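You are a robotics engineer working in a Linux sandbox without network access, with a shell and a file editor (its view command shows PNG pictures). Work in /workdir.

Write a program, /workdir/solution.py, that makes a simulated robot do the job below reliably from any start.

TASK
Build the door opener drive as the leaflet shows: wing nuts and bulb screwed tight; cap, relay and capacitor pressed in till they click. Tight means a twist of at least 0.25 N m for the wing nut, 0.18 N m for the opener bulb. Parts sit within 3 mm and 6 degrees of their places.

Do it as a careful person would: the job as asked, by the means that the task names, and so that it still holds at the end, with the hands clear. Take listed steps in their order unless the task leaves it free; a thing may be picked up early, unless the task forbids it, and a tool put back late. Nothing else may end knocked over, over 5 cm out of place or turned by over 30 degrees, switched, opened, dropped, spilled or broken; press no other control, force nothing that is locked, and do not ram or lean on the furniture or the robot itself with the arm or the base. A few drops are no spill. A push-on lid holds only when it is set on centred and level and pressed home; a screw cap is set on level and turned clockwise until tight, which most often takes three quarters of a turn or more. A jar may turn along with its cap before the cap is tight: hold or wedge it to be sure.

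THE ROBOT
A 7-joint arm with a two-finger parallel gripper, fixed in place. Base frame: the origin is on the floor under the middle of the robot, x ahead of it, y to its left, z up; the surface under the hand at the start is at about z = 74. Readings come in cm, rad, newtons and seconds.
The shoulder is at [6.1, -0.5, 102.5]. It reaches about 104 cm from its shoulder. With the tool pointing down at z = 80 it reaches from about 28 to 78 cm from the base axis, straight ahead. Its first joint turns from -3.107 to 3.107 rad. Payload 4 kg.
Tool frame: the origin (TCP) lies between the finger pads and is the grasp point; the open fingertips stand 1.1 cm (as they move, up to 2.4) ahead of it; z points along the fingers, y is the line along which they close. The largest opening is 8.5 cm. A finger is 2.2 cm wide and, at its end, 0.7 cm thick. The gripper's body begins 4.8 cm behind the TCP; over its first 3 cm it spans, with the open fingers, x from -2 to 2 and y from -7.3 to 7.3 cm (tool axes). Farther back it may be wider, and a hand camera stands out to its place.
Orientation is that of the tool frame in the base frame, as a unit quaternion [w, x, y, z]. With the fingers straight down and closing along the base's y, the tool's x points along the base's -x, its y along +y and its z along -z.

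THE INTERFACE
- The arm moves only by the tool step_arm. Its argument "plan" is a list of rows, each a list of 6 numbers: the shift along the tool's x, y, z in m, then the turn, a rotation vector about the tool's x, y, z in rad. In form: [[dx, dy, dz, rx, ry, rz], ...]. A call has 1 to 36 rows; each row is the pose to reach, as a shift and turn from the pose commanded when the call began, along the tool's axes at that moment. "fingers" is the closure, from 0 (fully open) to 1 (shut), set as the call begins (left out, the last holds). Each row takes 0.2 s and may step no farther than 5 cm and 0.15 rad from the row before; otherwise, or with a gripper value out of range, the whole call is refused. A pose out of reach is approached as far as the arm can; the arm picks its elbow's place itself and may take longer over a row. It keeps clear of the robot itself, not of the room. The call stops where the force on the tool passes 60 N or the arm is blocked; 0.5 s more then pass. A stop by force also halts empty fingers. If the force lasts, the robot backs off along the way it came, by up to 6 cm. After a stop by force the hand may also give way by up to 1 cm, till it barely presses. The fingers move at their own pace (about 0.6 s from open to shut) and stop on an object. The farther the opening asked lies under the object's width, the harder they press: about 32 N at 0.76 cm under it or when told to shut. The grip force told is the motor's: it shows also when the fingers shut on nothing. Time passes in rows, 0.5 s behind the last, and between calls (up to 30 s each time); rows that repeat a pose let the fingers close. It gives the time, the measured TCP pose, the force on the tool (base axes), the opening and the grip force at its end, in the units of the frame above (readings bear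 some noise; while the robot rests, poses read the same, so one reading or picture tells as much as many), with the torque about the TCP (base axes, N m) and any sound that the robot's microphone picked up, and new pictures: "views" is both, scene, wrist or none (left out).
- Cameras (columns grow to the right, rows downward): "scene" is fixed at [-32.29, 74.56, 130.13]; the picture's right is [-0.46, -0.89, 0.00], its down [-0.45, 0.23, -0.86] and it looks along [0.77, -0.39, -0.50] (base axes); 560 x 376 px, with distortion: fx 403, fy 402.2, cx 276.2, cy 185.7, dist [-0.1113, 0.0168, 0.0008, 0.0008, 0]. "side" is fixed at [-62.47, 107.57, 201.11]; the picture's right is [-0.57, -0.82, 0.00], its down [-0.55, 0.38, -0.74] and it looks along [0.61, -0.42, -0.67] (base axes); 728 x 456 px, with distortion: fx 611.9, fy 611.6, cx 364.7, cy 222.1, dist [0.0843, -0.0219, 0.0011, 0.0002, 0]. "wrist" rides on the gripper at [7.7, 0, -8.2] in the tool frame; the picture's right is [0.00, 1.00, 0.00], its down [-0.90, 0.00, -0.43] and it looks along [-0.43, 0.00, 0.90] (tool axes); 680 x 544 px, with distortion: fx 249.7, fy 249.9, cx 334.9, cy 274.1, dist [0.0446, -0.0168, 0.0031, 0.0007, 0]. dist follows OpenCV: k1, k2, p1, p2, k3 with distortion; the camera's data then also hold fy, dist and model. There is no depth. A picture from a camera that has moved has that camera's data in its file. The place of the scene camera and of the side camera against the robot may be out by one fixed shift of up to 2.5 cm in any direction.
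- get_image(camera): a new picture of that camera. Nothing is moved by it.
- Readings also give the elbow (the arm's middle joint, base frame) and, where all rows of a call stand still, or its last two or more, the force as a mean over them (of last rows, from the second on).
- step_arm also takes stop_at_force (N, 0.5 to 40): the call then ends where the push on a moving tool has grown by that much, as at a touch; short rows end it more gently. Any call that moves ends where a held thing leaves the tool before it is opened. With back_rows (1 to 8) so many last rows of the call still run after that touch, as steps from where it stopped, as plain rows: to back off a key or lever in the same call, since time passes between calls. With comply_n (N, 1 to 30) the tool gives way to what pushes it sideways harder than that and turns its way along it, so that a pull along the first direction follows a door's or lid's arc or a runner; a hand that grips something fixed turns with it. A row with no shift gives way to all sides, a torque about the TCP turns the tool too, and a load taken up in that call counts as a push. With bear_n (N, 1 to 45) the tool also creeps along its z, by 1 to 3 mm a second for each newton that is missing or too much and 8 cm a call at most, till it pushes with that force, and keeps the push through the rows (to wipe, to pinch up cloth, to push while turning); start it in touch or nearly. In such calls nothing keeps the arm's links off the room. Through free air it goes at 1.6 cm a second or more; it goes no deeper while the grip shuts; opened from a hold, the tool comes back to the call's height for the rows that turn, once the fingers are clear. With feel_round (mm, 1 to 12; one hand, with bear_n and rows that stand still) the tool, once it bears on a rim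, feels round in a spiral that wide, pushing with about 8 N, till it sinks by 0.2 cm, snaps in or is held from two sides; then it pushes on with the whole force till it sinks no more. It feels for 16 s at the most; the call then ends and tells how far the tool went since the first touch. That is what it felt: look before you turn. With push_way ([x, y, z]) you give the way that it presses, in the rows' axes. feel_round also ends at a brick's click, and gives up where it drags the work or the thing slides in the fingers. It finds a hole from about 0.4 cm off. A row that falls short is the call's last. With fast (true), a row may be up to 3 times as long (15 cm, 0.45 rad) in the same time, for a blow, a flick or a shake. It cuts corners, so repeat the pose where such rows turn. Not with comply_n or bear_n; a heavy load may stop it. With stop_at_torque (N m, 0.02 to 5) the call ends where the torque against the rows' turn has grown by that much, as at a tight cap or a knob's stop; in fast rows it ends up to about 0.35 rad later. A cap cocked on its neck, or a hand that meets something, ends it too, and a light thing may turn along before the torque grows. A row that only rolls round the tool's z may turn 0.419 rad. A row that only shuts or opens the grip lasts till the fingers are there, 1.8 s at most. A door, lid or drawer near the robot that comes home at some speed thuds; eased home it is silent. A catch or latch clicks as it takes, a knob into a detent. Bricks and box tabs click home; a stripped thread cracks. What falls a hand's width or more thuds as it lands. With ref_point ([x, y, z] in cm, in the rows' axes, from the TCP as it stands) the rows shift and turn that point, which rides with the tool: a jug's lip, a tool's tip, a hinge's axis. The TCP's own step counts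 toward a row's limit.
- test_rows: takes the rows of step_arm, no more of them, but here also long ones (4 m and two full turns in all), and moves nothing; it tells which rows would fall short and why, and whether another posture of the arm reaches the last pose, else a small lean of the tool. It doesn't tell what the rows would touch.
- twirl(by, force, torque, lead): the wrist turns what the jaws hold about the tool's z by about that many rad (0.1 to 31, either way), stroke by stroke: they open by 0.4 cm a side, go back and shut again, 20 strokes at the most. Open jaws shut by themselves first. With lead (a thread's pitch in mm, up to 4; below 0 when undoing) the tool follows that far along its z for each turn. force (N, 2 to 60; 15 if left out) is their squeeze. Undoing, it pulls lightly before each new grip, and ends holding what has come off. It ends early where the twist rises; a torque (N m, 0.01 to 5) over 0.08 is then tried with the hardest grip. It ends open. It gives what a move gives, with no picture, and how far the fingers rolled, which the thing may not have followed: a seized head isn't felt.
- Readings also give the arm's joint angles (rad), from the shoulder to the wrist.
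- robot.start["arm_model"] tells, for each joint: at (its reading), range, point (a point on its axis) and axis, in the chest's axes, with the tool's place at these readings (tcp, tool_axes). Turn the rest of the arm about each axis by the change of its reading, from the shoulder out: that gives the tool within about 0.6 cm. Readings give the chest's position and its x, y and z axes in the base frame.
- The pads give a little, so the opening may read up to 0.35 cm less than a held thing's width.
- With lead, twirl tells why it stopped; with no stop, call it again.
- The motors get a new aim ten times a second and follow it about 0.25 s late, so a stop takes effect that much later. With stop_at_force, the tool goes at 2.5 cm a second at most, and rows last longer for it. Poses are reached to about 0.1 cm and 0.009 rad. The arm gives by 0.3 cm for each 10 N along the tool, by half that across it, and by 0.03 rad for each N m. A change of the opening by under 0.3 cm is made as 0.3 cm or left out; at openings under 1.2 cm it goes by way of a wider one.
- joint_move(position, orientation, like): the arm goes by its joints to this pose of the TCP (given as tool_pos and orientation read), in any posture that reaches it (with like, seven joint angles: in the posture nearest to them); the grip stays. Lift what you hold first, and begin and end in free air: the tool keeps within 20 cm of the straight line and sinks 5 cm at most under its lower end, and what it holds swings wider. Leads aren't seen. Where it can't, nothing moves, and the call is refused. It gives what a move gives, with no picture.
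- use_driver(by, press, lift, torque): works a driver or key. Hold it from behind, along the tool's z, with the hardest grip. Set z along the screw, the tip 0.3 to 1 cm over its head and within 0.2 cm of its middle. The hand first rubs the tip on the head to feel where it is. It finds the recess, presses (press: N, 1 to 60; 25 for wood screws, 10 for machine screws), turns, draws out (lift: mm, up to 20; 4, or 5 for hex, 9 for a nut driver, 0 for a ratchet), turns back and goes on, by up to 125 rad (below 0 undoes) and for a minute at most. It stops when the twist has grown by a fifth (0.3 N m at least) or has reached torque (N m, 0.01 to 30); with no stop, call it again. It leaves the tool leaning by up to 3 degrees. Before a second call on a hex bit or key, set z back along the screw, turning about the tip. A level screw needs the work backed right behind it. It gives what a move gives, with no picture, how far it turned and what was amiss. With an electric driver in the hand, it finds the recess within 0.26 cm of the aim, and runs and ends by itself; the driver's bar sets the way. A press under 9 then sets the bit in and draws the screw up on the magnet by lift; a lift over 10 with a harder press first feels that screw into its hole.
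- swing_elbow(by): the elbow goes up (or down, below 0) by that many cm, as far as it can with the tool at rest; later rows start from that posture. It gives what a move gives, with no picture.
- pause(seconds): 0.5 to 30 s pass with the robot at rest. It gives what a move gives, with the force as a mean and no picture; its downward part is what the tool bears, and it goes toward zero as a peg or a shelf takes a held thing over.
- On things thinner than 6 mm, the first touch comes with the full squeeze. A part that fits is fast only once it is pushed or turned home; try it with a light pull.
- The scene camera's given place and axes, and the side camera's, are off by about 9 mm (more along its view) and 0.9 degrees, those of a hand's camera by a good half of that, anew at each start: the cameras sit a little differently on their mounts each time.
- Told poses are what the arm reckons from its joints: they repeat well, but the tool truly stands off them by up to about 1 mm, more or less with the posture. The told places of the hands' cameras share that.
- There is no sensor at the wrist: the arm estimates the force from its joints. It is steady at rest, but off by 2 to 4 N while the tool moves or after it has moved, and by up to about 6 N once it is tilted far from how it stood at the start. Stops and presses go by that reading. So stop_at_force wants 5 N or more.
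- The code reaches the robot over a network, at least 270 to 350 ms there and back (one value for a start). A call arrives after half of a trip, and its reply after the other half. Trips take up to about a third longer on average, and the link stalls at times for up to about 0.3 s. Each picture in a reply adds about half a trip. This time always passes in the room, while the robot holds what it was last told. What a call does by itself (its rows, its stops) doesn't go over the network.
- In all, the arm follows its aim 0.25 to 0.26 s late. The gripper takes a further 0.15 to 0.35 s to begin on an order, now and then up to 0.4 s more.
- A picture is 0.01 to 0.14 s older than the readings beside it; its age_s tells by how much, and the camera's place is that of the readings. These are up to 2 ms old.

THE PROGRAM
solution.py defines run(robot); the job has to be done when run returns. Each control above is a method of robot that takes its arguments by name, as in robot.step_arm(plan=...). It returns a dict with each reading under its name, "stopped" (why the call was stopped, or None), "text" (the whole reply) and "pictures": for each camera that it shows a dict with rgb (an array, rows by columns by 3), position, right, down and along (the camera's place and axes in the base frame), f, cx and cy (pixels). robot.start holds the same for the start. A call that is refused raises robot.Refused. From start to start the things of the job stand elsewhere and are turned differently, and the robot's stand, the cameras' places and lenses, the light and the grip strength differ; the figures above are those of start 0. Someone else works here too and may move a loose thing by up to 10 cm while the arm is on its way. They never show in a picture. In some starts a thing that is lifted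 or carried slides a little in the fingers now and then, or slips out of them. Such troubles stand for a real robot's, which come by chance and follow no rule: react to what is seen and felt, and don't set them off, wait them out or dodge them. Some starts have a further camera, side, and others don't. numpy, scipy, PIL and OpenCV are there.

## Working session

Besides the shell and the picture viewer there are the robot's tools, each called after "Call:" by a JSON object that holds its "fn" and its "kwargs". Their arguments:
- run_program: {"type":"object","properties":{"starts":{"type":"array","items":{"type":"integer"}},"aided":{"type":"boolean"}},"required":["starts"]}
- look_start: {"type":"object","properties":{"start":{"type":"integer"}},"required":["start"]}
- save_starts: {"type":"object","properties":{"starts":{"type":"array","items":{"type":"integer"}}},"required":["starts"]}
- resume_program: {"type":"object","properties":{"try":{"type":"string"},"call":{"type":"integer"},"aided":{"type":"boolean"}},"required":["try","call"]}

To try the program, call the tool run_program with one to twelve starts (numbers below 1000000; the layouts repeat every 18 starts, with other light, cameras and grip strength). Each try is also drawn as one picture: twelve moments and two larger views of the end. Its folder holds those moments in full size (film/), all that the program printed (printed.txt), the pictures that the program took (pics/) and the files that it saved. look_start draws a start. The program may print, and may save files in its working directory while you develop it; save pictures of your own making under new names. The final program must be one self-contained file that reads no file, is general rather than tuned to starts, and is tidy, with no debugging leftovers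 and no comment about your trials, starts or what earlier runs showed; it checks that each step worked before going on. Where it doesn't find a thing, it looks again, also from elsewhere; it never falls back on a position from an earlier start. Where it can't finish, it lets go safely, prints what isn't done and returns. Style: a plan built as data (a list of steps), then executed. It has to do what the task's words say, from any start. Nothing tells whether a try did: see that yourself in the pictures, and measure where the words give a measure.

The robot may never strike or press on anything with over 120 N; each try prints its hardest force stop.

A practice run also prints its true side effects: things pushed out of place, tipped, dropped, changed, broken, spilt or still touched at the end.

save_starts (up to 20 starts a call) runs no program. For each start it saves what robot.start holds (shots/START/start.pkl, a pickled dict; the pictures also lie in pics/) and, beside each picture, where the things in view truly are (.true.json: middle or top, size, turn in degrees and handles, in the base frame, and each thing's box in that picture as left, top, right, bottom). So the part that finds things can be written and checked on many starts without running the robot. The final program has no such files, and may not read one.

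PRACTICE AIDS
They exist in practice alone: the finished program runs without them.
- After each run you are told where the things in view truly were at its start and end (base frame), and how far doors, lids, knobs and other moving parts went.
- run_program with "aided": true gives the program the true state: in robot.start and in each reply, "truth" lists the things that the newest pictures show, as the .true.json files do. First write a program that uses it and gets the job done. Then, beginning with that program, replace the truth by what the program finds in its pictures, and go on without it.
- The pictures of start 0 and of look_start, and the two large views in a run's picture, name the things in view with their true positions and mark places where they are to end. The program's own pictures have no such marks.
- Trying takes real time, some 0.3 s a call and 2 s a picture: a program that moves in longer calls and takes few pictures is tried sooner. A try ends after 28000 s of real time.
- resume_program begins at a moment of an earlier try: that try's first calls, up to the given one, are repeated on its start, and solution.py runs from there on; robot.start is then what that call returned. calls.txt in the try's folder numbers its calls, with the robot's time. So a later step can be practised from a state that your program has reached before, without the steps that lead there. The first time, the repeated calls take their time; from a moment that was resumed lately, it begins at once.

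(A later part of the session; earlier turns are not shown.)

```bash
cd /workdir && cat src/d_view.py src/e_search.py
```

```text
# ---------------------------------------------------------------------------------------- pictures

@dataclass(eq=False)
class Thing:
    """A shape somewhere in the room."""
    kind: str
    place: np.ndarray
    views: tuple = ()  # those in which it was found
    inspected: bool = False  # whether it has been looked at closely from several sides

    @property
    def shape(self):
        return SHAPES[self.kind]

    @property
    def middle(self):
        return moved(self.place, self.shape.middle)

    @property
    def bottom(self):
        """The height of its lowest point."""
        return moved(self.place, self.shape.vertices)[:, 2].min()

    def lift_at(self, points):
        """For a level slab: its thickness at those of the points that are over it, else zero."""
        size = self.shape.box[0, 1]
        return size[2] * (abs(moved(inv(self.place), points)[..., :2]) < size[:2]).all(axis=-1)

    def carried(self, move):
        return replace(self, place=move @ self.place)

    def turned(self, angle, axis=UP):
        """The thing turned about an axis through its middle."""
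        return self.carried(pose(self.middle, angle * axis) @ shift(*-self.middle))


def hand_outline(opening):
    """The hand as its own camera sees it."""
    key = f"hand {opening:.1f}"
    if key not in SHAPES:
        half, tip = opening / 2, fingertip(opening)
        links = [[(-1.6, low, -9.0), (1.6, high, tip - 4.2)] for low, high in ((half, 9.0), (-9.0, -half))]
        boxes = [*hand_boxes(opening)[:6], *np.array(links), np.array([(-3.5, -6, -9.0), (3.5, 6, -6.0)])]
        SHAPES[key] = Shape(*(block("black", *box.T, crisp=False) for box in boxes), spacing=9)
    return key


class View:
    """One picture, with its camera's pose and what has been worked out from it."""

    def __init__(self, picture, mount=np.eye(4), hand=None):
        self.told = frame(picture["position"], picture["along"], picture["down"])
        self.camera = self.told @ mount
        self.focal = np.array([picture["f"], picture.get("fy", picture["f"])])
        self.centre = np.array([picture["cx"], picture["cy"]])
        self.bend = np.array(picture.get("dist", np.zeros(5)), float)
        self.image = cv2.GaussianBlur(np.asarray(picture["rgb"], np.float32), (0, 0), 0.7)
        self.hand = hand
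        red, green, blue = np.moveaxis(np.log(self.image + 8), -1, 0)
        self.colours = np.dstack([(red + green + blue) / 3, red - blue, green - (red + blue) / 2])

    @property
    def eye(self):
        return self.camera[:3, 3]

    def project(self, points):
        """Pixels of points; those far outside the lens's field come out far outside the picture."""
        x, y, z = np.moveaxis((points - self.eye) @ self.camera[:3, :3], -1, 0)
        z = np.maximum(z, 0.45 * np.hypot(x, y) + 1e-6)
        x, y = x / z, y / z
        k1, k2, p1, p2 = self.bend[:4]
        square = x * x + y * y
        scale = 1 + k1 * square + k2 * square ** 2
        return self.centre + self.focal * np.stack([x * scale + 2 * p1 * x * y + p2 * (square + 2 * x * x),
                                                    y * scale + 2 * p2 * x * y + p1 * (square + 2 * y * y)], -1)

    def sees(self, points, blockers=()):
        """Which points are in the picture and hidden neither by the hand nor by the given things."""
        pixels = self.project(points)
        seen = ((pixels > 4) & (pixels < np.array(self.image.shape[1::-1]) - 5)).all(axis=1)
        for thing in (*([self.hand] if self.hand else []), *blockers):
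            if seen.any():
                back = inv(thing.place)
                seen[seen] = ~thing.shape.hides(moved(back, self.eye), moved(back, points[seen]))
        return seen

    @staticmethod
    def sample(image, pixels):
        flat = pixels.reshape(-1, pixels.shape[-2], 2).astype(np.float32)
        values = cv2.remap(image, flat, None, cv2.INTER_LINEAR, borderMode=cv2.BORDER_REPLICATE)
        return values.reshape(pixels.shape[:-1] + image.shape[2:])

    def outline(self, thing, blockers=()):
        """The thing's visible edge points; for each its length and normal in the picture, and whether
        the picture should get brighter (1) or darker (-1) along that normal."""
        points, runs, normals, tones, crease = thing.shape.edges
        facing = np.einsum("nsk,nk->ns", normals, moved(inv(thing.place), self.eye) - points) > 0
        drawn = np.flatnonzero(facing.any(axis=1) & (crease | ~facing.all(axis=1)))
        drawn = drawn[self.sees(moved(thing.place, points[drawn]), (thing, *blockers))]
        spots = moved(thing.place, points[drawn])
        run = self.project(moved(thing.place, points[drawn] + runs[drawn])) - self.project(spots)
        lit = tones[drawn] + 0.7 * (np.maximum(normals[drawn] @ thing.place[2, :3], 0) - 1)
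        rise = np.diff(np.where(facing[drawn], lit, np.where(tones[drawn] == TONES["hole"], -0.6, 0)))[:, 0]
        return spots, norm(run, axis=1), unit(run)[:, ::-1] * (-1, 1), (rise > 0.45) * 1 - (rise < -0.45)

    def surface(self, thing, blockers=(), count=120):
        """Points spread evenly over the thing's picture, the colours to expect there, and its area in pixels."""
        shape = thing.shape
        sight = moved(inv(thing.place), self.eye) - shape.points
        areas = np.cumsum(np.maximum((shape.normals * sight).sum(axis=1), 0) * shape.areas / norm(sight, axis=1) ** 3)
        picks = np.searchsorted(areas, (np.arange(count) + 0.5) / count * areas[-1])
        picks = picks[self.sees(moved(thing.place, shape.points[picks]), (thing, *blockers))]
        colours = shape.colours[picks]
        colours[:, 0] += SHADE * (np.maximum(shape.normals[picks] @ thing.place[2, :3], 0) - 1)
        return moved(thing.place, shape.points[picks]), colours, areas[-1] * self.focal.prod() * len(picks) / count

    def changed(self, before, points, points_before):
        """Which pixels differ from an earlier view from the same place, which is laid over this one by some points."""
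        warp = cv2.findHomography(before.project(points_before), self.project(points))[0]
        old = cv2.warpPerspective(np.dstack([before.colours, before.cover([])]), warp, self.image.shape[1::-1])
        both, old = old[..., 3] > 0.99, old[..., :3].copy()
        old += np.median((self.colours - old)[both], axis=0)
        excess = self.colours - np.clip(self.colours, cv2.erode(old, np.ones((3, 3))), cv2.dilate(old, np.ones((3, 3))))
        return both & (norm(cv2.GaussianBlur(excess, (0, 0), 1) / (0.09, 0.1, 0.04), axis=2) > 1)

    def onto(self, slab):
        """Which pixels look onto the top of a level slab, were nothing in the way."""
        height, width = self.image.shape[:2]
        coarse = np.dstack(np.meshgrid(np.arange(3.5, width, 8), np.arange(3.5, height, 8)))
        rays = cv2.undistortPoints(((coarse - self.centre) / self.focal).reshape(-1, 1, 2), np.eye(3), self.bend)
        camera = inv(slab.place) @ self.camera
        rays = np.column_stack([rays[:, 0], np.ones(len(rays))]) @ camera[:3, :3].T
        spots = camera[:2, 3] + rays[:, :2] * camera[2, 3] / np.maximum(-rays[:, 2:], 1e-3)
        beyond = (abs(spots - slab.shape.middle[:2]) - np.ptp(slab.shape.vertices[:, :2], axis=0) / 2).max(axis=1)
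        return cv2.resize(np.clip(beyond, -4, 4).reshape(coarse.shape[:2]), (width, height)) < -0.2

    def cover(self, things, slab=None, materials=tuple(COLOURS)):
        """A picture that is 1 but for its border, the hand, the things' faces of some materials, and round a slab."""
        free = np.zeros(self.image.shape[:2], np.uint8)
        free[3:-3, 3:-3] = self.onto(slab)[3:-3, 3:-3] if slab else 1
        for thing in (*([self.hand] if self.hand else []), *things):
            triangles = thing.shape.triangles[np.isin(thing.shape.paints, materials) | (thing is self.hand)]
            for triangle in self.project(moved(thing.place, triangles)).round().astype(np.int32):
                cv2.fillConvexPoly(free, triangle, 0)
        return cv2.erode(free, np.ones((3, 3))).astype(np.float32)

    def edge_offsets(self, pixels, normals, signs, reach):
        """How far along its normal the nearest strong edge lies from each pixel, and how strong it is."""
        steps = np.arange(-round(2 * reach) - 2, round(2 * reach) + 3) / 2
        along = pixels[:, None] + normals[:, None] * steps[:, None]
        aside = normals[:, None, ::-1] * (-1, 1)
        profile = sum(self.sample(self.image, along + aside * k) for k in (-1, 0, 1)) / 3
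        change = profile[:, 2:] - profile[:, :-2]
        slope = norm(change, axis=2) * (change.sum(axis=2) * signs[:, None] >= 0)
        left, middle, right = slope[:, :-2], slope[:, 1:-1], slope[:, 2:]
        peaks = np.where((middle >= left) & (middle > right), middle, 0)
        best = (np.sqrt(peaks) * np.exp(-0.8 * (steps[2:-2] / reach) ** 2)).argmax(axis=1)
        left, middle, right, strength = (values[np.arange(len(best)), best] for values in (left, middle, right, peaks))
        return steps[2:-2][best] + 0.25 * (left - right) / np.minimum(left - 2 * middle + right, -1e-6), strength

    def pull(self, points, normals):
        """How each point's pixel moves along its normal per cm that the point moves."""
        base = self.project(points)
        return np.column_stack([((self.project(points + 0.01 * axis) - base) * normals).sum(axis=1) / 0.01
                                for axis in np.eye(3)])


def edge_equations(view, thing, blockers, reach):
    """Per visible edge point: its place, its pull, the offset of the pictured edge, and a weight."""
    points, lengths, normals, signs = view.outline(thing, blockers)
    if not len(points):
        return points, points, lengths, lengths
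    offsets, strength = view.edge_offsets(view.project(points), normals, signs, reach)
    weights = np.minimum(lengths / 5, 1) * strength ** 2 / (strength ** 2 + 8 ** 2)
    return points, view.pull(points, normals), offsets, weights


def twist_columns(axes, points, pulls):
    """How the offsets change with a small shift and turn along and about the given axes."""
    pulls = pulls @ axes[:3, :3]
    return np.hstack([pulls, np.cross(moved(inv(axes), points), pulls)])


def robust_step(columns, offsets, weights, spread, so_far, reach):
    """The change that best explains the offsets, heedless of outliers, given each unknown's spread."""
    scaled = columns * spread
    prior = np.divide(so_far, spread, out=np.zeros(len(spread)), where=spread > 0)
    step = np.zeros(len(spread))
    for scale in (reach, reach / 2, reach / 3, reach / 4):
        trust = weights / (1 + ((offsets - scaled @ step) / max(scale, 0.4)) ** 2) / max(scale, 0.6) ** 2
        step = np.linalg.solve(scaled.T * trust @ scaled + np.eye(len(step)), scaled.T * trust @ offsets - prior)
    return step * spread


def refine(thing, views, spread, axes=None, blockers=(), reaches=(4, 3, 2, 1.5)):
    """The thing moved so that its edges lie on the pictured ones.

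    The spread tells how far it may be expected to shift along and turn about the axes, which are
    the base frame's, through the thing's middle, unless others are given.
    """
    axes = shift(*thing.middle) if axes is None else axes
    start, total = thing.place, np.zeros(6)
    for reach in reaches:
        points, pulls, offsets, weights = map(np.concatenate, zip(
            *(edge_equations(view, thing, blockers, reach) for view in views)))
        columns = twist_columns(axes, points, pulls)
        total += robust_step(columns, offsets, weights, np.array(spread, float), total, reach)
        thing = replace(thing, place=axes @ pose(total[:3], total[3:]) @ inv(axes) @ start)
    return thing


def calibrate(chassis, views, reaches=(16, 12, 9, 6, 16, 12, 9, 6, 9, 6, 4, 3, 2, 1.5, 1.5, 1.5)):
    """Fits the chassis's pose and the wrist camera's seat on its mount together; returns both."""
    spread = np.array([3, 3, 0, 0, 0, 0.1, 0.5, 0.5, 0.7, 0.012, 0.012, 0.012])
    start, total = chassis.place, np.zeros(12)
    for reach in reaches:
        rows = []
        for view in views:
            points, pulls, offsets, weights = edge_equations(view, chassis, (), reach)
            rows.append((np.hstack([twist_columns(start, points, pulls), -twist_columns(view.camera, points, pulls)]),
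                         offsets, weights))
        total += robust_step(*map(np.concatenate, zip(*rows)), spread, total, reach)
        chassis, mount = replace(chassis, place=start @ pose(total[:3], total[3:6])), pose(total[6:9], total[9:])
        for view in views:
            view.camera = view.told @ mount
    return chassis, mount


# ------------------------------------------------------------------------------------------ finding

def likeness(colours, expected):
    """From 0 to 1: how much more the colours look like the expected ones than like the table's or any."""
    table = np.array(COLOURS["table"], np.float32)
    own = (((colours - expected[..., :3]) / expected[..., 3:]) ** 2).sum(axis=-1)
    other = np.minimum((((colours - table[:3]) / table[3:]) ** 2).sum(axis=-1), 12)
    return 0.5 + 0.5 * np.tanh((other - own) / 4)


def resting(kind, up):
    """The pose of a thing that has this direction up, its middle over the origin and its lowest point at zero."""
    shape, turn = SHAPES[kind], inv(frame((0, 0, 0), up, np.cross(up, (1, 0, 0))))
    x, y, _ = moved(turn, shape.middle)
    return shift(-x, -y, -moved(turn, shape.vertices)[:, 2].min()) @ turn


def square(reach, step):
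    """Level offsets on a square grid."""
    ticks = np.arange(-round(reach / step), round(reach / step) + 1) * step
    return np.array([(x, y, 0) for x in ticks for y in ticks])


def cube(reach, step):
    """Offsets on a cubic grid."""
    return np.vstack([square(reach, step) + z * UP for z in np.unique(square(reach, step)[:, 0])])


def level_grid(place, x, y, cell=0.5):
    """Points that cover the given ranges of x and y in a frame, in rows and columns."""
    xs, ys = np.meshgrid(np.arange(*x, cell), np.arange(*y, cell))
    return moved(place, np.dstack([xs, ys, 0 * xs]))


def best_views(views, point, blockers=(), count=3):
    """The views that show the space round a point best."""
    probes = point + square(1.5, 1.5)
    worth = [view.sees(probes, blockers).mean() ** 3 * unit(view.eye - point)[2] / norm(view.eye - point) ** 2
             for view in views]
    return [views[k] for k in np.argsort(worth)[::-1][:count] if worth[k] > 0.12 * max(worth)]


def colour_match(thing, layers, offsets, blockers=()):
    """For each offset of the thing: how well its colours fill its picture and end at its outline.

    The layers map views to their colours with, as a fourth channel, the pixels that count;
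    or to None, if only a view's edges are of use.
    """
    sums = np.zeros((2, 2, len(offsets))) + [[[0], [1e-3]]]
    for view, layer in layers.items():
        points, colours, area = view.surface(thing, blockers)
        if layer is None or len(points) < 10:
< truncated lines 283-321 >
... board with its components toward the camera if they show, else away from it; its outline hardly tells."""
    face = level_grid(board.place @ about_x(pi / 2), (-3.6, 3.6), (1.2, 3.6), 0.2).reshape(-1, 3)
    face, toward = face[view.sees(face)], -unit(moved(inv(board.place), view.eye) - 2.4 * UP)[1]
    if len(face) < 100 or abs(toward) < 0.2:
        return board
    bare = (view.sample(view.colours, view.project(face))[:, 2] > COLOURS["green"][2] / 2).mean() > 0.85
    return board if bare == (toward < 0) else replace(board, place=board.place @ about_z(pi))


def in_hand_as_seen(thing, view, pads):
    """A held thing fitted to the view. It may have slid down, or swung, between the pads, whose pose is given."""
    spread, fits = BALL_IN_HAND if thing.kind == "bulb" else IN_HAND, []
    swings = (0, -0.1, 0.1, -0.22, 0.22) if thing.shape.tall else (0,)
    for slide, swing in itertools.product((0, 0.5, 1.0, 1.6, 2.3), swings):
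        guess = thing.carried(shift(z=-slide) @ pads @ about_y(swing) @ inv(pads))
        seen = refine(guess, [view], spread, pads, reaches=(7, 5, 3, 2, 1.5))
        fits.append((edge_match(seen, [view]) - 0.08 * bool(slide or swing) - 0.02 * slide - 0.1 * abs(swing), seen))
    seen = max(fits, key=first)[1]
    if thing.kind == "board":
        seen = refine(right_way_round(seen, view), [view], spread, pads, reaches=(2, 1.5))
    return seen


def looks_of(thing, layers, blockers):
    """How well a thing's colours and outline match the views."""
    return (colour_match(thing, layers, np.zeros((1, 3)), blockers)[0] + edge_match(thing, layers, blockers)) / 2


def merit_of(thing, layers, others):
    """How well a thing matches the views, less how much of it is inside other things or the table."""
    solid = cKDTree(np.vstack([moved(other.place, other.shape.cloud) for other in others]))
    cloud = moved(thing.place, thing.shape.cloud)
    clash = solid.query(cloud[cloud[:, 2] > thing.bottom + 0.35], distance_upper_bound=0.3)[0] < 0.3
    unusual = thing.place[2, :3] @ KINDS[thing.kind].rests[0] < 0.95
    ground = TABLE_HEIGHT + sum(other.lift_at(cloud) for other in others if other.kind == "floor")
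    sunk = max((ground - cloud[:, 2]).max() - 0.4, 0)
    return looks_of(thing, layers, others) - max(clash.mean() - 0.05, 0) - 0.2 * sunk - 0.03 * unusual


def best_nearby(guess, layers, offsets):
    scores = colour_match(guess, layers, offsets)
    return scores.max(), guess.carried(shift(*offsets[scores.argmax()]))


def settle(guesses, layers, others, reach, tries=3):
    """The best fit that can be had from the guesses by moving them within reach and turning them a little."""
    traits, offsets, fits = KINDS[guesses[0].kind], square(reach, reach / 4), []
    scored = sorted((best_nearby(guess, layers, offsets) for guess in guesses), key=first, reverse=True)
    for score, thing in scored[:tries]:
        if score < scored[0][0] - 0.15:
            break
        for fineness in (2, 4):
            step = reach / 4 / fineness
            turned = (thing.turned(turn / traits.yaws / fineness) for turn in (0, -2 * pi, 2 * pi))
            _, thing = max((best_nearby(guess, layers, square(2 * step, step)) for guess in turned), key=first)
        thing = refine(thing, layers, traits.spread, blockers=others)
        fits.append((merit_of(thing, layers, others), replace(thing, views=tuple(layers))))
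    return max(fits, key=first)


def leaning_fit(thing, layers, others):
    """The best fit near a thing's pose in which it leans on something."""
    fits = []
    for guess in [thing, *(thing.turned(0.25, heading(yaw_of(thing.place) + side)) for side in circle(4))]:
        guess = guess.carried(shift(z=thing.bottom - guess.bottom))
        guess = refine(guess, layers, LOOSE, blockers=others, reaches=(9, 6, 4, 3, 2, 1.5))
        fits.append((looks_of(guess, layers, others) - 0.05, guess))
    return max(fits, key=first)


def any_way(kind, middle):
    """A kind of thing with its middle at a point, turned in all ways that differ much."""
    upright, folds = Thing(kind, shift(*middle - SHAPES[kind].middle)), KINDS[kind].folds
    spins = circle(12)[:12 // folds] if folds in (1, 2, 4) else [0]
    return [upright.turned(spin).turned(tilt, heading(side)) for tilt in np.linspace(0, pi, 11)
            for side in circle(max(round(20 * sin(tilt)), 1)) for spin in spins]


def polished(guesses, layers, others, rounds=60):
    """The best fit that is reached from the best of some guesses by jogging it and turning it over."""
    best = max(((merit_of(guess, layers, others), guess) for guess in guesses), key=first)
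    shape, chance = best[1].shape, np.random.default_rng(0)
    half = shape.box[0, 1] - shape.middle
    spread = [*(0.15 + 0.06 * half), *(0.25 / np.maximum(np.roll(half, 1), np.roll(half, 2)))]
    for flip in np.resize(pi * np.eye(6, 3, -3), (rounds, 3)):
        axes, jog = best[1].place @ shift(z=shape.middle[2]), chance.normal(0, spread)
        guess = best[1].carried(axes @ pose(jog[:3], jog[3:]) @ pose(turn=flip) @ inv(axes))
        guess = refine(guess, layers, FREE, blockers=others, reaches=(4, 2.5, 1.5))
        best = max(best, (merit_of(guess, layers, others), guess), key=first)
    return best[0] - 0.05, replace(best[1], views=tuple(layers))


def free_guesses(kind, middle, layers, others, tries=6):
    """Rough fits round a point for a thing that may lie any way, as it does on others or against them."""
    reach, axes = 0.8 + 0.3 * SHAPES[kind].radius, np.vstack([0 * UP, np.eye(3), -np.eye(3)])
    guesses = any_way(kind, middle)
    middle = max((best_nearby(guess, layers, cube(reach, reach / 3)) for guess in guesses[::len(guesses) // 40]),
                 key=first)[1].middle
    scored = [best_nearby(guess, layers, cube(reach / 3, reach / 3)) for guess in any_way(kind, middle)]
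    for _ in range(tries):
        start = thing = max(scored, key=first)[1]
        scored = [fit for fit in scored if norm(turn_of(inv(start.place) @ fit[1].place)) > 0.6]
        for fineness in (1, 1, 2, 4):
            turned, step = (thing.turned(0.16 / fineness, axis) for axis in axes), reach / 5 / fineness
            _, thing = max((best_nearby(guess, layers, cube(step, step)) for guess in turned), key=first)
        if KINDS[kind].folds in (3, 6):
            thing = best_spin(thing, layers, others)
        yield refine(thing, layers, FREE, blockers=others, reaches=(6, 4, 3, 2, 1.5))


def best_spin(thing, views, blockers):
    """The thing spun about its own z to match best; colours alone tell little about a hexagon."""
    spun = (replace(thing, place=thing.place @ about_z(spin)) for spin in circle(72)[:72 // KINDS[thing.kind].folds])
    return max(spun, key=lambda guess: edge_match(guess, views, blockers))


def shaft_as_seen(shaft, view, blockers):
    """The upright shaft with its lean fitted to the view, and its spin told by the rim of its hexagon."""
    shaft, spins = refine(shaft, [view], STANDING, shaft.place, blockers), circle(12) / 6
    rims = (refine(Thing("shoulder", shaft.place @ about_z(spin)), [view], (0.1, 0.1, 0.02, 0, 0, 0),
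                   reaches=(3, 2, 1.5)) for spin in spins)
    matches = np.array([edge_match(rim, [view]) for rim in rims])
    return replace(shaft, place=shaft.place @ about_z(np.angle(matches @ np.exp(6j * spins)) / 6))


def lying_at(kind, ground, rests=None):
    """The ways in which a kind of thing may rest over a point."""
    traits = KINDS[kind]
    return [Thing(kind, shift(*ground) @ about_z(yaw) @ resting(kind, up))
            for up in rests or traits.rests for yaw in traits.facings(up)]


def as_before(thing, before):
    """A thing whose two ends look alike is taken to point the way that it did before."""
    if thing.kind in LIKE_ENDED and thing.place[:3, 2] @ before.place[:3, 2] < 0:
        return thing.turned(pi, thing.place[:3, 0])
    return thing


def most_credible(fits, doubted):
    """The best of some fits with their merits, where those that repeat doubted ones count for less."""
    def credit(merit, thing):
        return merit - 0.07 * sum(other.kind == thing.kind and norm(other.middle - thing.middle) < 1.5
                                  and other.place[:3, 2] @ thing.place[:3, 2] > 0.9 for other in doubted)
    return max(fits, key=lambda fit: credit(*fit), default=(0, None))


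def likely_spots(material, size, grid, layers, count):
    """The places on a level grid where a blob of that material and size stands out most."""
    total, weight = np.zeros((2, *grid.shape[:2]), np.float32)
    for view, layer in layers.items():
        samples = view.sample(layer, view.project(grid))
        worth = samples[..., 3] * (30 / norm(grid - view.eye, axis=2)) ** 4
        total += worth * likeness(samples[..., :3], np.array(COLOURS[material], np.float32))
        weight += worth
    sigma = size / 3 / norm(grid[0, 1] - grid[0, 0])
    evidence = total / (weight + 0.02)
    response = cv2.GaussianBlur(evidence, (0, 0), sigma) - cv2.GaussianBlur(evidence, (0, 0), 2.5 * sigma)
    spots = []
    for _ in range(count):
        cell = np.unravel_index(response.argmax(), response.shape)
        spots.append((response[cell], grid[cell]))
        response[norm(grid - grid[cell], axis=2) < max(size, 2.5)] = -1
    return spots


def search(kind, layers, others, grid, count=4):
    """Matches for a kind of thing resting somewhere on a level grid, with their merits."""
    traits, fits = KINDS[kind], []
    spots = likely_spots(traits.material, traits.size, grid + traits.height * UP, layers, count)
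    for response, spot in spots:
        near = best_views(list(layers), spot, others)
        if near and response > max([0.02, *(spots[0][0] * merit for merit, _ in fits)]):
            guesses, reach = lying_at(kind, spot - traits.height * UP), 0.4 + 0.45 * SHAPES[kind].radius
            fits.append(settle(guesses, {view: layers[view] for view in near}, others, reach))
    return fits


def search_aloft(kind, layers, others, grid, count=3):
    """Matches for a kind of thing that lies any way at some height over a level grid, with their merits."""
    traits, fits = KINDS[kind], []
    spots = [spot for height in np.arange(1.0, 12, 1.3)
             for spot in likely_spots(traits.material, traits.size, grid + height * UP, layers, count)]
    while spots and len(fits) < count and max([0, *map(first, fits)]) < traits.least + 0.1:
        spot = max(spots, key=first)[1]
        spots = [other for other in spots if norm((other[1] - spot) * (1, 1, 0.5)) > 3]
        near = best_views(list(layers), spot, others) or list(layers)[:3]
        near = {view: layers[view] for view in near}
        fits.append(polished(free_guesses(kind, spot, near, others), near, others))
    return fits


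def grain(view, layer):
    """Which way the edges run in the steel-coloured parts of a layer, as vectors at twice their angle."""
    dx, dy = (cv2.Sobel(view.colours[..., 0], -1, *order) / 8 for order in ((1, 0), (0, 1)))
    steel = cv2.dilate(likeness(layer[..., :3], np.array(COLOURS["steel"], np.float32)), np.ones((3, 3)))
    weight = layer[..., 3] * steel / (dx * dx + dy * dy + 0.035 ** 2)
    return cv2.GaussianBlur(np.dstack([dy * dy - dx * dx, -2 * dx * dy]) * weight[..., None], (0, 0), 3.5)


def search_shaft(layers, others, grid, count=2):
    """Matches for the shaft with one end on a level grid, told by the run of its long edges, with their merits."""
    grains, feet = {view: grain(view, layer) for view, layer in layers.items()}, grid.reshape(-1, 3)
    guesses, fits = [], []
    for tilt in np.linspace(0, pi / 2, 16):
        for side in circle(max(round(60 * sin(tilt)), 1)):
            lean = shift(z=0.6 * sin(tilt)) @ about_z(side) @ about_y(tilt)
            points, scores = feet + moved(lean, np.linspace(UP, 11 * UP, 6))[:, None], 0
            for view, image in grains.items():
                pixels = view.project(points)
                u, v = (pixels[-1] - pixels[0]).T
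                along, slant = view.sample(image, pixels).mean(axis=0).T
                scores += (along * (u * u - v * v) + slant * 2 * u * v) / (u * u + v * v + 20 ** 2)
            guesses.append((scores.max(), Thing("shaft", shift(*feet[scores.argmax()]) @ lean)))
    for _, guess in sorted(guesses, key=first, reverse=True):
        if len(fits) < count and all(norm(guess.middle - fit.middle) > 2 for _, fit in fits):
            fits.append(polished([guess], layers, others, 100))
    return fits


def band(x, y, width):
    """Four rectangles that line the rectangle from the origin to (+-x, +-y), inside it if the width is negative."""
    return [((-x, x), (y, y + width)), ((-x, x), (-y, -y - width)),
            ((x, x + width), (-y, y)), ((-x, -x - width), (-y, y))]


# The big things stand out as cool rectangles beside warm ones, the table top being the warm colour.
PATTERNS = {
    "chassis": (band(16.5, 9.5, -5), band(16.5, 9.5, 3)),
    "table": ([((-70, 70), (-3, 0)), ((-74, -70), (0, 40)), ((70, 74), (0, 40))],
              [((-70, 70), (0, 3)), ((-70, -66), (0, 40)), ((66, 70), (0, 40))]),
    "leaflet": ([((-21, 21), (0, 3))], [((-21, 21), (-2.5, 0)), ((-25, -21), (-1, 2)), ((21, 25), (-1, 2))]),
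}


def pattern_scores(kind, views, blockers, grid, yaws):
    """How strongly a kind's pattern shows at each yaw (against the grid's rows) and cell of a level grid."""
    moments, cell = np.zeros(grid.shape, np.float32), norm(grid[0, 1] - grid[0, 0])
    for view in views:
        layer = np.dstack([view.colours[..., 1], view.cover(blockers)])
        warmth, seen = np.moveaxis(view.sample(layer, view.project(grid)), -1, 0)
        moments += (seen * (40 / norm(grid - view.eye, axis=2)) ** 4)[..., None] * warmth[..., None] ** np.arange(3)
    moments /= moments[..., :1] + 1e-4
    half = int(abs(np.vstack(PATTERNS[kind])).max() * 1.2 / cell)
    scores = []
    for yaw in yaws:
        shares, means, spreads = [], [], []
        for rectangles in PATTERNS[kind]:
            kernel = np.zeros((2 * half + 1, 2 * half + 1), np.float32)
            for (x0, x1), (y0, y1) in rectangles:
                outline = moved(about_z(yaw), [(x0, y0, 0), (x1, y0, 0), (x1, y1, 0), (x0, y1, 0)])[:, :2] / cell + half
                cv2.fillConvexPoly(kernel, outline.round().astype(np.int32), 1)
            filtered = cv2.filter2D(moments, -1, kernel / kernel.sum(), borderType=cv2.BORDER_CONSTANT)
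            share, total, squares = cv2.split(filtered)
            shares.append(np.maximum(share, 1e-3))
            means.append(total / shares[-1])
            spreads.append(np.maximum(squares / shares[-1] - means[-1] ** 2, 0))
        scores.append((means[1] - means[0]) / np.sqrt(sum(spreads) + 0.01) * np.minimum(*shares))
    return np.array(scores)


def best_cell(scores, grid, yaws):
    turn, row, column = np.unravel_index(scores.argmax(), scores.shape)
    return frame(grid[row, column], UP, grid[1, 0] - grid[0, 0]) @ about_z(yaws[turn])
```

```bash
cd /workdir && cat src/f_arm.py src/g_room.py src/h_grasp.py
```

```text
# ------------------------------------------------------------------------------------------ moving

class Arm:
    """Sends moves and keeps the latest reading. Moves are reckoned from the measured pose."""

    def __init__(self, robot):
        self.robot = robot
        self.clicked = False  # whether a click has been heard since this was last reset
        self.read(robot.start)

    def read(self, reading):
        w, x, y, z = reading["orientation"]
        self.reading = reading
        self.tool = pose(reading["tool_pos"], Rotation.from_quat([x, y, z, w]).as_rotvec())
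        self.joints = np.array(reading["joint angles"])
        self.opening = min(reading["width"], FULL_OPENING)
        self.stopped = reading.get("stopped")
        self.clicked |= bool(re.search(r"heard:.*(snap|click)", reading.get("text", "")))
        if "left the tool" in (self.stopped or ""):
            raise Setback("the part has slipped out of the fingers")

    def rows(self, poses, **options):
        """Follows the poses; returns True if a stop ended the move."""
        for done in range(0, len(poses), 36):
            start = poses[done - 1] if done else self.tool
            steps = [inv(start) @ place for place in poses[done:done + 36]]
            plan = [[*map(float, step[:3, 3] / 100), *map(float, turn_of(step))] for step in steps]
            try:
                self.read(self.robot.step_arm(plan=plan, **options))
            except self.robot.Refused as refusal:
                raise Setback(f"a move was refused: {refusal}") from refusal
            if self.stopped:
                return True
        return False

    def line(self, goal, step=3.0, turn=0.1, **options):
        """Goes straight to a pose, in rows of at most the given length and turn."""
        change = inv(self.tool) @ goal
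        offset, spin = change[:3, 3], turn_of(change)
        count = int(max(norm(offset) / step, norm(spin) / turn)) + 1
        return self.rows([self.tool @ pose(offset * k / count, spin * k / count)
                          for k in range(1, count + 1)], **options)

    def jaws(self, opening):
        self.rows([self.tool], fingers=float(np.clip(1 - opening / FULL_OPENING, 0, 1)))

    def roll(self, angle, advance=0.0, **options):
        """Turns about the tool's z, clockwise as the hand sees it, while advancing along it."""
        count = int(abs(angle) / 0.3) + 1
        return self.rows([self.tool @ pose(advance * k / count * UP, angle * k / count * UP)
                          for k in range(1, count + 1)], **options)

    def swing(self, joints, splits=4):
        """Goes along the straight line in joint space, in shorter hops where that bends much or is refused."""
        halfway = (self.joints + joints) / 2
        start, middle, goal = tool_poses([self.joints, halfway, joints])
        bend = (middle - (start + goal) / 2)[:3, 3]
        x, y, z, w = Rotation.from_matrix(goal[:3, :3]).as_quat().tolist()
        if not splits or (norm(bend) < 12 and bend[2] > -4):
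            with suppress(self.robot.Refused):
                self.read(self.robot.joint_move(position=goal[:3, 3].tolist(), orientation=[w, x, y, z],
                                                like=joints.tolist()))
                if self.stopped:
                    raise Setback(f"the arm was stopped on its way: {self.stopped}")
                return
        if splits:
            self.swing(halfway, splits - 1)
            self.swing(joints, splits - 1)
        elif distance(start, goal) > 12 or norm(turn_of(inv(start) @ goal)) > 0.8 or self.line(goal):
            raise Setback("the arm cannot get there")


# ----------------------------------------------------------------------------------- keeping clear

FINGER_MARGIN, BODY_MARGIN, TRAVEL_MARGIN = 0.12, 0.45, 1.3


class Obstacles:
    """The table, the robot's own stand and some things, to keep the hand clear of."""

    def __init__(self, table, things, leeway=0.0):
        self.onto_table = inv(table.place)
        self.floors = [thing for thing in things if thing.kind == "floor"]
        self.leeway = leeway  # by how much the margins may be cut
        clouds = [moved(table.place, [(x, 0, 0) for x in np.arange(-70, 70, 0.7)])]
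        for thing in things:
            cloud = moved(thing.place, thing.shape.cloud)
            clouds.append(cloud - 0.8 * thing.place[:3, 1] + 0.5 * UP if thing.kind == "leaflet" else cloud)
        self.points = np.vstack(clouds).astype(np.float32)

    @cached_property
    def tree(self):
        return cKDTree(self.points)

    def lift_at(self, points):
        """How much higher than the table the ground is under some points."""
        return sum(floor.lift_at(points) for floor in self.floors)

    def block(self, tools, opening):
        """A quick test of many tool poses: in which of them a fingertip is plainly in an obstacle."""
        probes = [(x, side * (opening / 2 + 0.375), fingertip(opening) - back, 1)
                  for x in (-0.7, 0, 0.7) for side in (-1, 1) for back in (0.375, 1.1)]
        points = np.einsum("nij,kj->nki", tools[:, :3], probes)
        return np.isfinite(self.tree.query(points, distance_upper_bound=0.49 - self.leeway)[0]).any(axis=1)

    def gaps(self, place, boxes):
        """For boxes given in a frame, the distance of each from the nearest obstacle, up to 4 cm."""
        points = moved(inv(place), self.points)
        near = ((points > boxes.min(axis=(0, 1)) - 4) & (points < boxes.max(axis=(0, 1)) + 4)).all(axis=1)
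        tips = moved(place, corners(boxes))
        _, inward, height = np.moveaxis(moved(self.onto_table, tips), -1, 0)
        height -= self.lift_at(tips)
        own_foot = norm(tips[..., :2], axis=-1) < np.where((height < 8) | (tips[..., 0] < 0), 23, 12)
        return np.minimum(np.minimum(box_gaps(boxes, points[near]), 4),
                          np.where(own_foot, -1, np.maximum(height, -inward)).min(axis=1))

    def slack(self, tool, opening, load=None):
        """How much more room the hand, and a load given in the tool's frame, have than they need."""
        gaps = self.gaps(tool, hand_boxes(opening))
        slack = min(gaps[:4].min() - FINGER_MARGIN, gaps[4:].min() - BODY_MARGIN)
        if load:
            slack = min(slack, self.gaps(tool @ load.place, load.shape.box)[0])
        return slack + self.leeway

    def clear(self, tools, opening, load=None, margin=0.0):
        return all(self.slack(tool, opening, load) > margin for tool in tools)


def between(start, goal, count):
    """Evenly spaced poses on the straight way to the goal, which is the last of them."""
    change = inv(start) @ goal
    return [start @ pose(change[:3, 3] * k / count, turn_of(change) * k / count) for k in range(1, count + 1)]


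def nearest_posture(tool, joints):
    options = postures(tool, [*SWIVELS, joints[2]])
    return min(options, key=lambda option: abs(option - joints).sum(), default=None)


def sweep(leave, arrive):
    """Tool poses on the straight way between two postures, in an order that samples all of it early."""
    count = int((abs(arrive - leave) @ (8, 8, 4, 6, 3, 4, 2)) * 3) + 3
    shares = np.linspace(0, 1, count)[np.argsort(np.arange(count) * 0.618 % 1), None]
    return tool_poses(leave + (arrive - leave) * shares)


def route(obstacles, start, joints, goal, like, opening, load):
    """A clear way between two poses: how far to rise first, and the postures to swing through before coming down.

    Where a straight swing is not clear, or sags toward the table, the upper arm is raised halfway.
    """
    rises = sorted(itertools.product((0, 3, 6, 10, 15, 22), repeat=2), key=lambda pair: pair[0] + 1.1 * pair[1])
    lowest = min(start[2, 3], goal[2, 3], TABLE_HEIGHT + 14) - 1.5
    for floor, hump, (first_rise, last_rise) in itertools.product((lowest, 0), (0, 0.4, 0.8, 1.2), rises):
        top = within_reach(shift(z=first_rise) @ start) if first_rise else start
        over = within_reach(shift(z=last_rise) @ goal) if last_rise else goal
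        leave, arrive = nearest_posture(top, joints) if first_rise else joints, nearest_posture(over, like)
        if leave is None or arrive is None:
            continue
        way = [(leave + arrive) / 2 - hump * np.eye(7)[1], arrive] if hump else [arrive]
        tools = np.vstack([sweep(*leg) for leg in zip([leave, *way], way)])
        if (tools[:, 2, 3].min() > floor and obstacles.clear(tools, opening, load, TRAVEL_MARGIN)
                and obstacles.clear(between(over, goal, last_rise // 2), opening, load)
                and obstacles.clear(between(start, top, first_rise // 2)[1:], opening, load, -0.3)):
            return top if first_rise else None, way
    raise Setback("there is no clear way")


# --------------------------------------------------------------------------------- choosing a grasp

PAD = 1.1  # half a finger's width
HOVER = 6.5  # how far off the hand waits before it goes to a thing
LINE_OF_SIGHT = unit(np.array([-7.7, 0.0, 9.2]))  # from the wrist camera to the fingertips
LET_FALL = 0.15  # how far over the table a thing may be let go
SHUT = 0.07  # an opening that tells of empty fingers
SPARES = (0.7, 1.2, 2.0)  # by how much the open jaws may be wider than the thing


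@dataclass
class Stance:
    """The hand at a thing: the poses of both, the posture and opening to come with, and what it all costs."""
    cost: float
    place: np.ndarray
    tool: np.ndarray
    joints: np.ndarray
    opening: float


@dataclass
class Transfer:
    """A thing's way from one site to another in a single grasp."""
    grip: Grip
    pick: Stance
    put: Stance | None  # none if it is only to be put down wherever there is room
    cost: float
    to_seat: bool


@cache
def grasps(kind, grip):
    """Tool poses in the thing's frame and their costs: for each way to close and lean, several depths and sides."""
    folds = 1 if grip.turned[0] else KINDS[kind].folds or grip.sides
    depths = [*np.linspace(grip.depth, 0 if grip.depth < 0.6 else 0.15, 5), grip.depth + 0.3]
    fingers, body = np.split(hand_boxes(grip.width), [4])
    fingers[0::2, 1, 1], fingers[1::2, 0, 1] = 9, -9
    poses, costs = [], []
    for turn, pitch in itertools.product(circle(grip.sides)[:grip.sides // folds], circle(48)):
        axes = pose((0, 0, grip.height), grip.turned) @ about_z(turn) @ about_y(pi + pitch)
        cloud = moved(inv(axes), SHAPES[kind].cloud)
        end_on = 25 * max(abs(axes[2, :3] @ LINE_OF_SIGHT) - 0.85, 0) * SHAPES[kind].tall
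        jutting = cloud[abs(cloud[:, 1]) > grip.width / 2 + 0.12]
        for depth, side in itertools.product(depths, grip.slide * np.array([0, -0.5, 0.5, -1, 1])):
            offset = np.array([side, 0, depth - fingertip(grip.width)])
            fits = (box_gaps(fingers + offset, jutting).min() > 0.17
                    and box_gaps(body[:5] + offset, cloud[::3]).min() > 0)
            poses.append(axes @ shift(*offset))
            costs.append(1.5 * abs(depth / grip.depth - 1) + 0.9 * abs(side) + end_on if fits else np.inf)
    return np.array(poses).reshape(-1, 4, 4), np.array(costs)


def tilts(*leans):
    """Rotation vectors for no tilt, and for each of the leans toward eight sides."""
    return [0 * UP, *(lean * heading(side) for lean in leans for side in circle(8))]


def rough_grasps(thing):
    """Grasps from above that bring a thing's outermost points onto the pads, however it lies.

    Yields the cost, the grip and the tool's pose in the thing's frame. The jaws may turn the thing as they close.
    """
    ways = [inv(thing.place) @ pose(thing.middle, tilt) @ about_z(turn) @ about_y(pi)
            for tilt, turn in itertools.product(tilts(0.3, 0.6), circle(12) / 2)]
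    ways += [pose(thing.shape.middle, turn) for turn in Rotation.create_group("O").as_rotvec()]
    scale = max(thing.shape.radius / 3, 1)
    for axes in (axes for axes in ways if thing.place[2] @ axes[:, 2] < -0.5):
        cloud = moved(inv(axes), thing.shape.cloud)
        tips = np.arange(cloud[:, 2].min() + 0.5, 1.1, 0.2 * scale)
        for side, tip in itertools.product(np.linspace(-scale, scale, 5), tips):
            beyond = np.maximum(abs(cloud[:, 0] - side) - PAD, cloud[:, 2] - tip)
            padded, nearby = cloud[beyond < -0.22], cloud[beyond < 0.35, 1]
            if len(padded) < 12 or np.ptp(nearby) > min(np.ptp(padded[:, 1]) + 0.22, FULL_OPENING - SPARES[0]):
                continue
            one, other = (padded[way * padded[:, 1] > (way * padded[:, 1]).max() - 0.08].mean(axis=0)
                          for way in (-1, 1))
            width, contact = np.ptp(nearby), (one + other) / 2
            askew = norm((one - other) * (1, 0, 1.5)) / max(width, 1)
            if askew < 0.75:
                shallow = max(0.6 + contact[2] - tip, 0)
                cost = 4 * askew + 3 * shallow + abs(contact[0] - side) + 0.5 * norm(contact[::2])
                for flip in (0, pi):
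                    yield (cost, Grip(width, 0, 0, play=width - SHUT),
                           axes @ shift(side, contact[1], tip - fingertip(width)) @ about_z(flip))


def hover_over(tool):
    """Where the hand waits and looks before it goes to a pose."""
    return within_reach(shift(*HOVER * unit(UP - tool[:3, 2])) @ tool, 71.5)


def opening_for(grip, spare):
    return min(max(grip.width, 1.2) + spare, FULL_OPENING)


class Site:
    """A pose at which a thing is to be picked up or put down, and the ways in which the hand can be there."""

    def __init__(self, kind, place, obstacles, most_lean=100, rise=None, screwed=False, near=None, shunned=(), spins=0):
        spins = spins or (24 if screwed else KINDS[kind].folds or 24)
        self.places = np.array([place @ about_z(spin) for spin in circle(spins)])
        self.kind, self.obstacles, self.most_lean = kind, obstacles, radians(most_lean)
        self.rise = rise  # of the way in, where that has to be vertical
        self.screwed = screwed  # whether the wrist should have room to turn clockwise
        self.near = near  # a posture to stay near to
        self.shunned = shunned  # tool poses that have been tried in vain
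        self.least_costs = cache(lambda grip: self.rough_costs(grip, grasps(kind, grip)[0]).min(axis=0))
        self.stance_of = cache(lambda grip, index: self.stance(grip, grasps(kind, grip)[0][index]))

    def rough_costs(self, grip, poses):
        """What each grasp costs at least, for each way of turning the thing; infinite where it is plainly no good."""
        tools = self.places[:, None] @ poses
        across, sideways, along, height = np.moveaxis(self.obstacles.onto_table[2] @ tools, -1, 0)
        lean = np.arccos(np.clip(-along, -1, 1))
        tips = height + along * fingertip(grip.width) - PAD * abs(across) - (grip.width / 2 + 1.1) * abs(sideways)
        reach = norm(tools[..., :3, 3] - HAND_LENGTH * tools[..., :3, 2] - SHOULDER, axis=-1)
        tips -= self.obstacles.lift_at(tools[..., :3, 3])
        fine = (lean < self.most_lean + 0.01) & (tips > 0.17) & (abs(sideways) < 0.55) & (reach < 71.8) & (reach > 27)
        fine &= (lean < 1.2) | (height > 7) | (self.obstacles.onto_table[1] @ tools @ (0, 0, -6, 1) < 0)
        costs = 1.7 * lean * (1 + lean) + 4 * abs(sideways) + 0.3 * np.maximum(reach - 68, 0)
        failures = np.zeros(costs.shape)
        for tool in self.shunned:
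            across, sideways, along = np.moveaxis((tools * tool)[..., :3, :3].sum(axis=-2), -1, 0)
            alike = (norm((tools - tool)[..., :3, 3], axis=-1) < 2) & (abs(sideways) > 0.95) & (along > 0.93)
            failures += alike * (1 + 0.3 * (across > 0))
        fine &= failures < 2
        fine[fine] = ~self.obstacles.block(tools[fine], opening_for(grip, SPARES[0]))
        return np.where(fine, costs + 3 * failures, np.inf)

    def offers(self, grips):
        """Whether the hand can be here with any of the grips."""
        totals = {grip: grasps(self.kind, grip)[1] + self.least_costs(grip) for grip in grips}
        return any(self.stance_of(grip, index) for grip, costs in totals.items()
                   for index in np.argsort(costs)[:np.isfinite(costs).sum()])

    def stance(self, grip, grasp):
        """The best way for the hand to be here with a grasp, or None."""
        rough, best = self.rough_costs(grip, grasp[None])[:, 0], None
        for spin in np.argsort(rough)[:np.isfinite(rough).sum()]:
            tool = self.places[spin] @ grasp
            joints = postures(tool)
            costs = rough[spin] + strain(joints) + 0.5 * self.screwed * np.maximum(0.6 - joints[:, 6], 0)
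            if self.near is not None:
                costs += 0.25 * abs(joints - self.near).sum(axis=1)
            for spare in SPARES if costs.min(initial=np.inf) < (best.cost if best else np.inf) else ():
                cost, opening = costs.min() + 0.5 * (SPARES[-1] - spare), opening_for(grip, spare)
                if not self.approachable(tool, joints[costs.argmin()], opening):
                    break
                if not best or cost < best.cost:
                    best = Stance(cost, self.places[spin], tool, joints[costs.argmin()], opening)
        return best

    def approachable(self, tool, joints, opening):
        above = hover_over(tool) if self.rise is None else shift(z=self.rise) @ tool
        if norm(wrist_of(above)) > 72 or not self.obstacles.clear([tool, *between(tool, above, 4)], opening):
            return False
        posture = nearest_posture(above, joints)
        return posture is not None and abs(posture - joints).max() < 1.2


def transfer(grips, source, target, budget=np.inf):
    """The best way to carry a thing from one site to another in a single grasp, or None."""
    best = None
    for grip in grips:
        costs, puts = grasps(source.kind, grip)[1], target.least_costs(grip)
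        bounds = costs + source.least_costs(grip) + puts
        for index in np.argsort(bounds):
            if bounds[index] >= budget:
                break
            pick = source.stance_of(grip, index)
            put = pick and costs[index] + pick.cost + puts[index] < budget and target.stance_of(grip, index)
            if put and costs[index] + pick.cost + put.cost < budget:
                best = Transfer(grip, pick, put, costs[index] + pick.cost + put.cost, target.rise is not None)
                budget = best.cost - 0.1
    return best


def rough_transfer(thing, source):
    """The best way to lift a thing out of where it lies askew or hemmed in, or None."""
    best = None
    for cost, grip, grasp in sorted(rough_grasps(thing), key=first):
        if best and cost + 1 > best.cost:
            break
        pick = source.stance(grip, grasp)
        if pick and (not best or cost + pick.cost < best.cost):
            best = Transfer(grip, pick, None, cost + pick.cost, False)
    return best


def fingertip_stances(thing, obstacles):
    """Ways to stand the shut fingertips on a thing, having come along the tool's z; the handiest first."""
    top, stances = moved(thing.place, thing.shape.vertices)[:, 2].max(), []
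    tips = np.array([(x, y, fingertip(0)) for x in (-PAD, PAD) for y in (-0.75, 0.75)])
    for tilt, turn in itertools.product(tilts(0.35, 0.65, 0.9), circle(8)):
        axes = pose(turn=tilt) @ about_z(turn) @ about_y(pi)
        ends = moved(axes, tips)
        tool = shift(*(*thing.middle[:2], top) - ends[ends[:, 2] < ends[:, 2].min() + 0.1].mean(axis=0)) @ axes
        joints = postures(tool @ shift(z=-HOVER))
        if len(joints) and len(postures(tool)) and obstacles.clear([tool @ shift(z=-back) for back in range(7)], 0):
            costs = 3 * norm(tilt) + strain(joints)
            stances.append(Stance(costs.min(), thing.place, tool, joints[costs.argmin()], 0))
    return sorted(stances, key=lambda stance: stance.cost)


def drag_for(thing, obstacles):
    """How to draw a hemmed-in thing into the open with the shut fingertips: a stance and a shift, or None."""
    cloud, around = moved(thing.place, thing.shape.cloud), obstacles.points[obstacles.points[:, 2] > thing.bottom + 0.3]
    solid, ground_plan, shares = cKDTree(around), cKDTree(around[:, :2]), np.linspace(0.2, 1, 5)
    ways, stances = [], fingertip_stances(thing, obstacles)
    for way in (length * heading(side) for length in (2, 3.5, 5) for side in circle(16)):
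        rubs = [(solid.query(cloud + share * way)[0] < 0.3).mean() for share in (0, *shares)]
        if max(rubs) < rubs[0] + 0.03 and moved(obstacles.onto_table, cloud + way)[:, 1].min() > 1:
            ways.append((np.minimum(ground_plan.query((cloud + way)[:, :2])[0], 3.5).mean() - 0.03 * norm(way), way))
    for (_, way), stance in itertools.product(sorted(ways, key=first, reverse=True), stances):
        tools = [shift(*share * way - 0.1 * UP) @ stance.tool for share in shares]
        if obstacles.clear([*tools, *(tools[-1] @ shift(z=-back) for back in (2, 4, 6))], 0):
            return stance, way
    return None


def free_spots(table, obstacles, radius, near):
    """Places on the table with room round them, the handiest first."""
    grid = level_grid(table.place, (-60, 60), (radius + 4, 45), 2.5).reshape(-1, 3)
    inner = obstacles.points[moved(obstacles.onto_table, obstacles.points)[:, 1] > 0.1]
    room = cKDTree(inner[:, :2]).query(grid[:, :2])[0] - radius
    out = norm((grid - SHOULDER)[:, :2], axis=1)
    awkward = 0.5 * abs(out - 52) + 0.1 * norm(grid - near, axis=1) - np.minimum(room, 7)
    spots = []
    for spot in grid[room > 2][np.argsort(awkward[room > 2])]:
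        if all(norm(spot - other) > 7 for other in spots):
            spots.append(spot)
    return spots[:8]


def resting_places(thing, table, obstacles):
    """Groups of free poses in which a thing may be let go on the table, the most nearly upright first."""
    traits = KINDS[thing.kind]
    rests = {*traits.rests[:traits.steady], *tipped(*traits.rights)}
    spots = free_spots(table, obstacles, thing.shape.radius, thing.middle)
    for up, spot in itertools.product(sorted(rests, key=lambda up: -up[2]), spots):
        yield [shift(*spot) @ about_z(yaw) @ resting(thing.kind, up) for yaw in traits.facings(up)[::2]]


def settled(thing):
    """A thing as it comes to rest when it is let go just over the table."""
    if tilt_of(thing.place) > radians(max((34, *KINDS[thing.kind].rights))) + 0.1:
        return thing.carried(shift(z=TABLE_HEIGHT - thing.bottom))
    upright = shift(*thing.middle[:2], TABLE_HEIGHT) @ resting(thing.kind, UP)
    return replace(thing, place=spun_like(upright, thing.place))


def awkwardness(thing):
    """Grows as a thing lies more tilted, farther out, and with its top turned away from the robot."""
    outward = (thing.middle - SHOULDER)[:2]
    return tilt_of(thing.place) + 0.2 * unit(outward) @ thing.place[:2, 2] + 0.04 * max(norm(outward) - 65, 0)


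def waystations(thing, table, obstacles):
    """Groups of poses in which a thing might be put down to be taken anew, the best group first."""
    if thing.kind == "board":
        # Lying flat, it can be taken the way that it is fitted only from beyond the table's edge.
        flat = resting(thing.kind, max(KINDS[thing.kind].rests[:2], key=lambda up: thing.place[2, :3] @ up))
        outward = about_z(-pi / 2 - np.arctan2(flat[1, 2], flat[0, 2])) @ flat
        for turns in ((0,), (-20, 20), (-40, 40)):
            yield [table.place @ shift(x, 5.3 + abs(turn) / 40) @ about_z(radians(turn)) @ outward
                   for x in range(-60, 61, 5) for turn in turns]
    yield from (group for group in resting_places(thing, table, obstacles) if group[0][2, 2] > thing.place[2, 2] - 0.2)


def plan_transfer(thing, source, seat, table, fussy):
    """The next carry on a thing's way to its seat, or None. A fussy plan avoids an awkward direct one."""
    traits, obstacles = KINDS[thing.kind], source.obstacles
    if not source.offers(traits.grips + traits.other_grips):
        return None
    direct = transfer(traits.grips, source, seat)
    if direct and (direct.cost < 7 or not fussy):
        return direct
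    halfway = None
    for group in waystations(thing, table, obstacles):
        best, budget = None, direct.cost + 3 if direct else np.inf
        for there in sorted((Thing(thing.kind, place) for place in group), key=awkwardness):
            if box_gaps(thing.shape.box, moved(inv(there.place), obstacles.points))[0] < 0.8:
                continue
            station = Site(thing.kind, shift(z=LET_FALL) @ there.place, obstacles, 62)
            onward = transfer(traits.grips, Site(thing.kind, settled(there).place, obstacles), seat, budget)
            nearer = awkwardness(there) < awkwardness(thing) - 0.1
            if onward or (nearer and not halfway and not direct):
                carry = transfer(traits.grips + traits.other_grips, source, station,
                                 budget - onward.cost if onward else np.inf)
                if carry and onward:
                    best, budget = carry, carry.cost + onward.cost - 0.1
                halfway = halfway or carry
        if best:
            return best
    return direct or halfway
```

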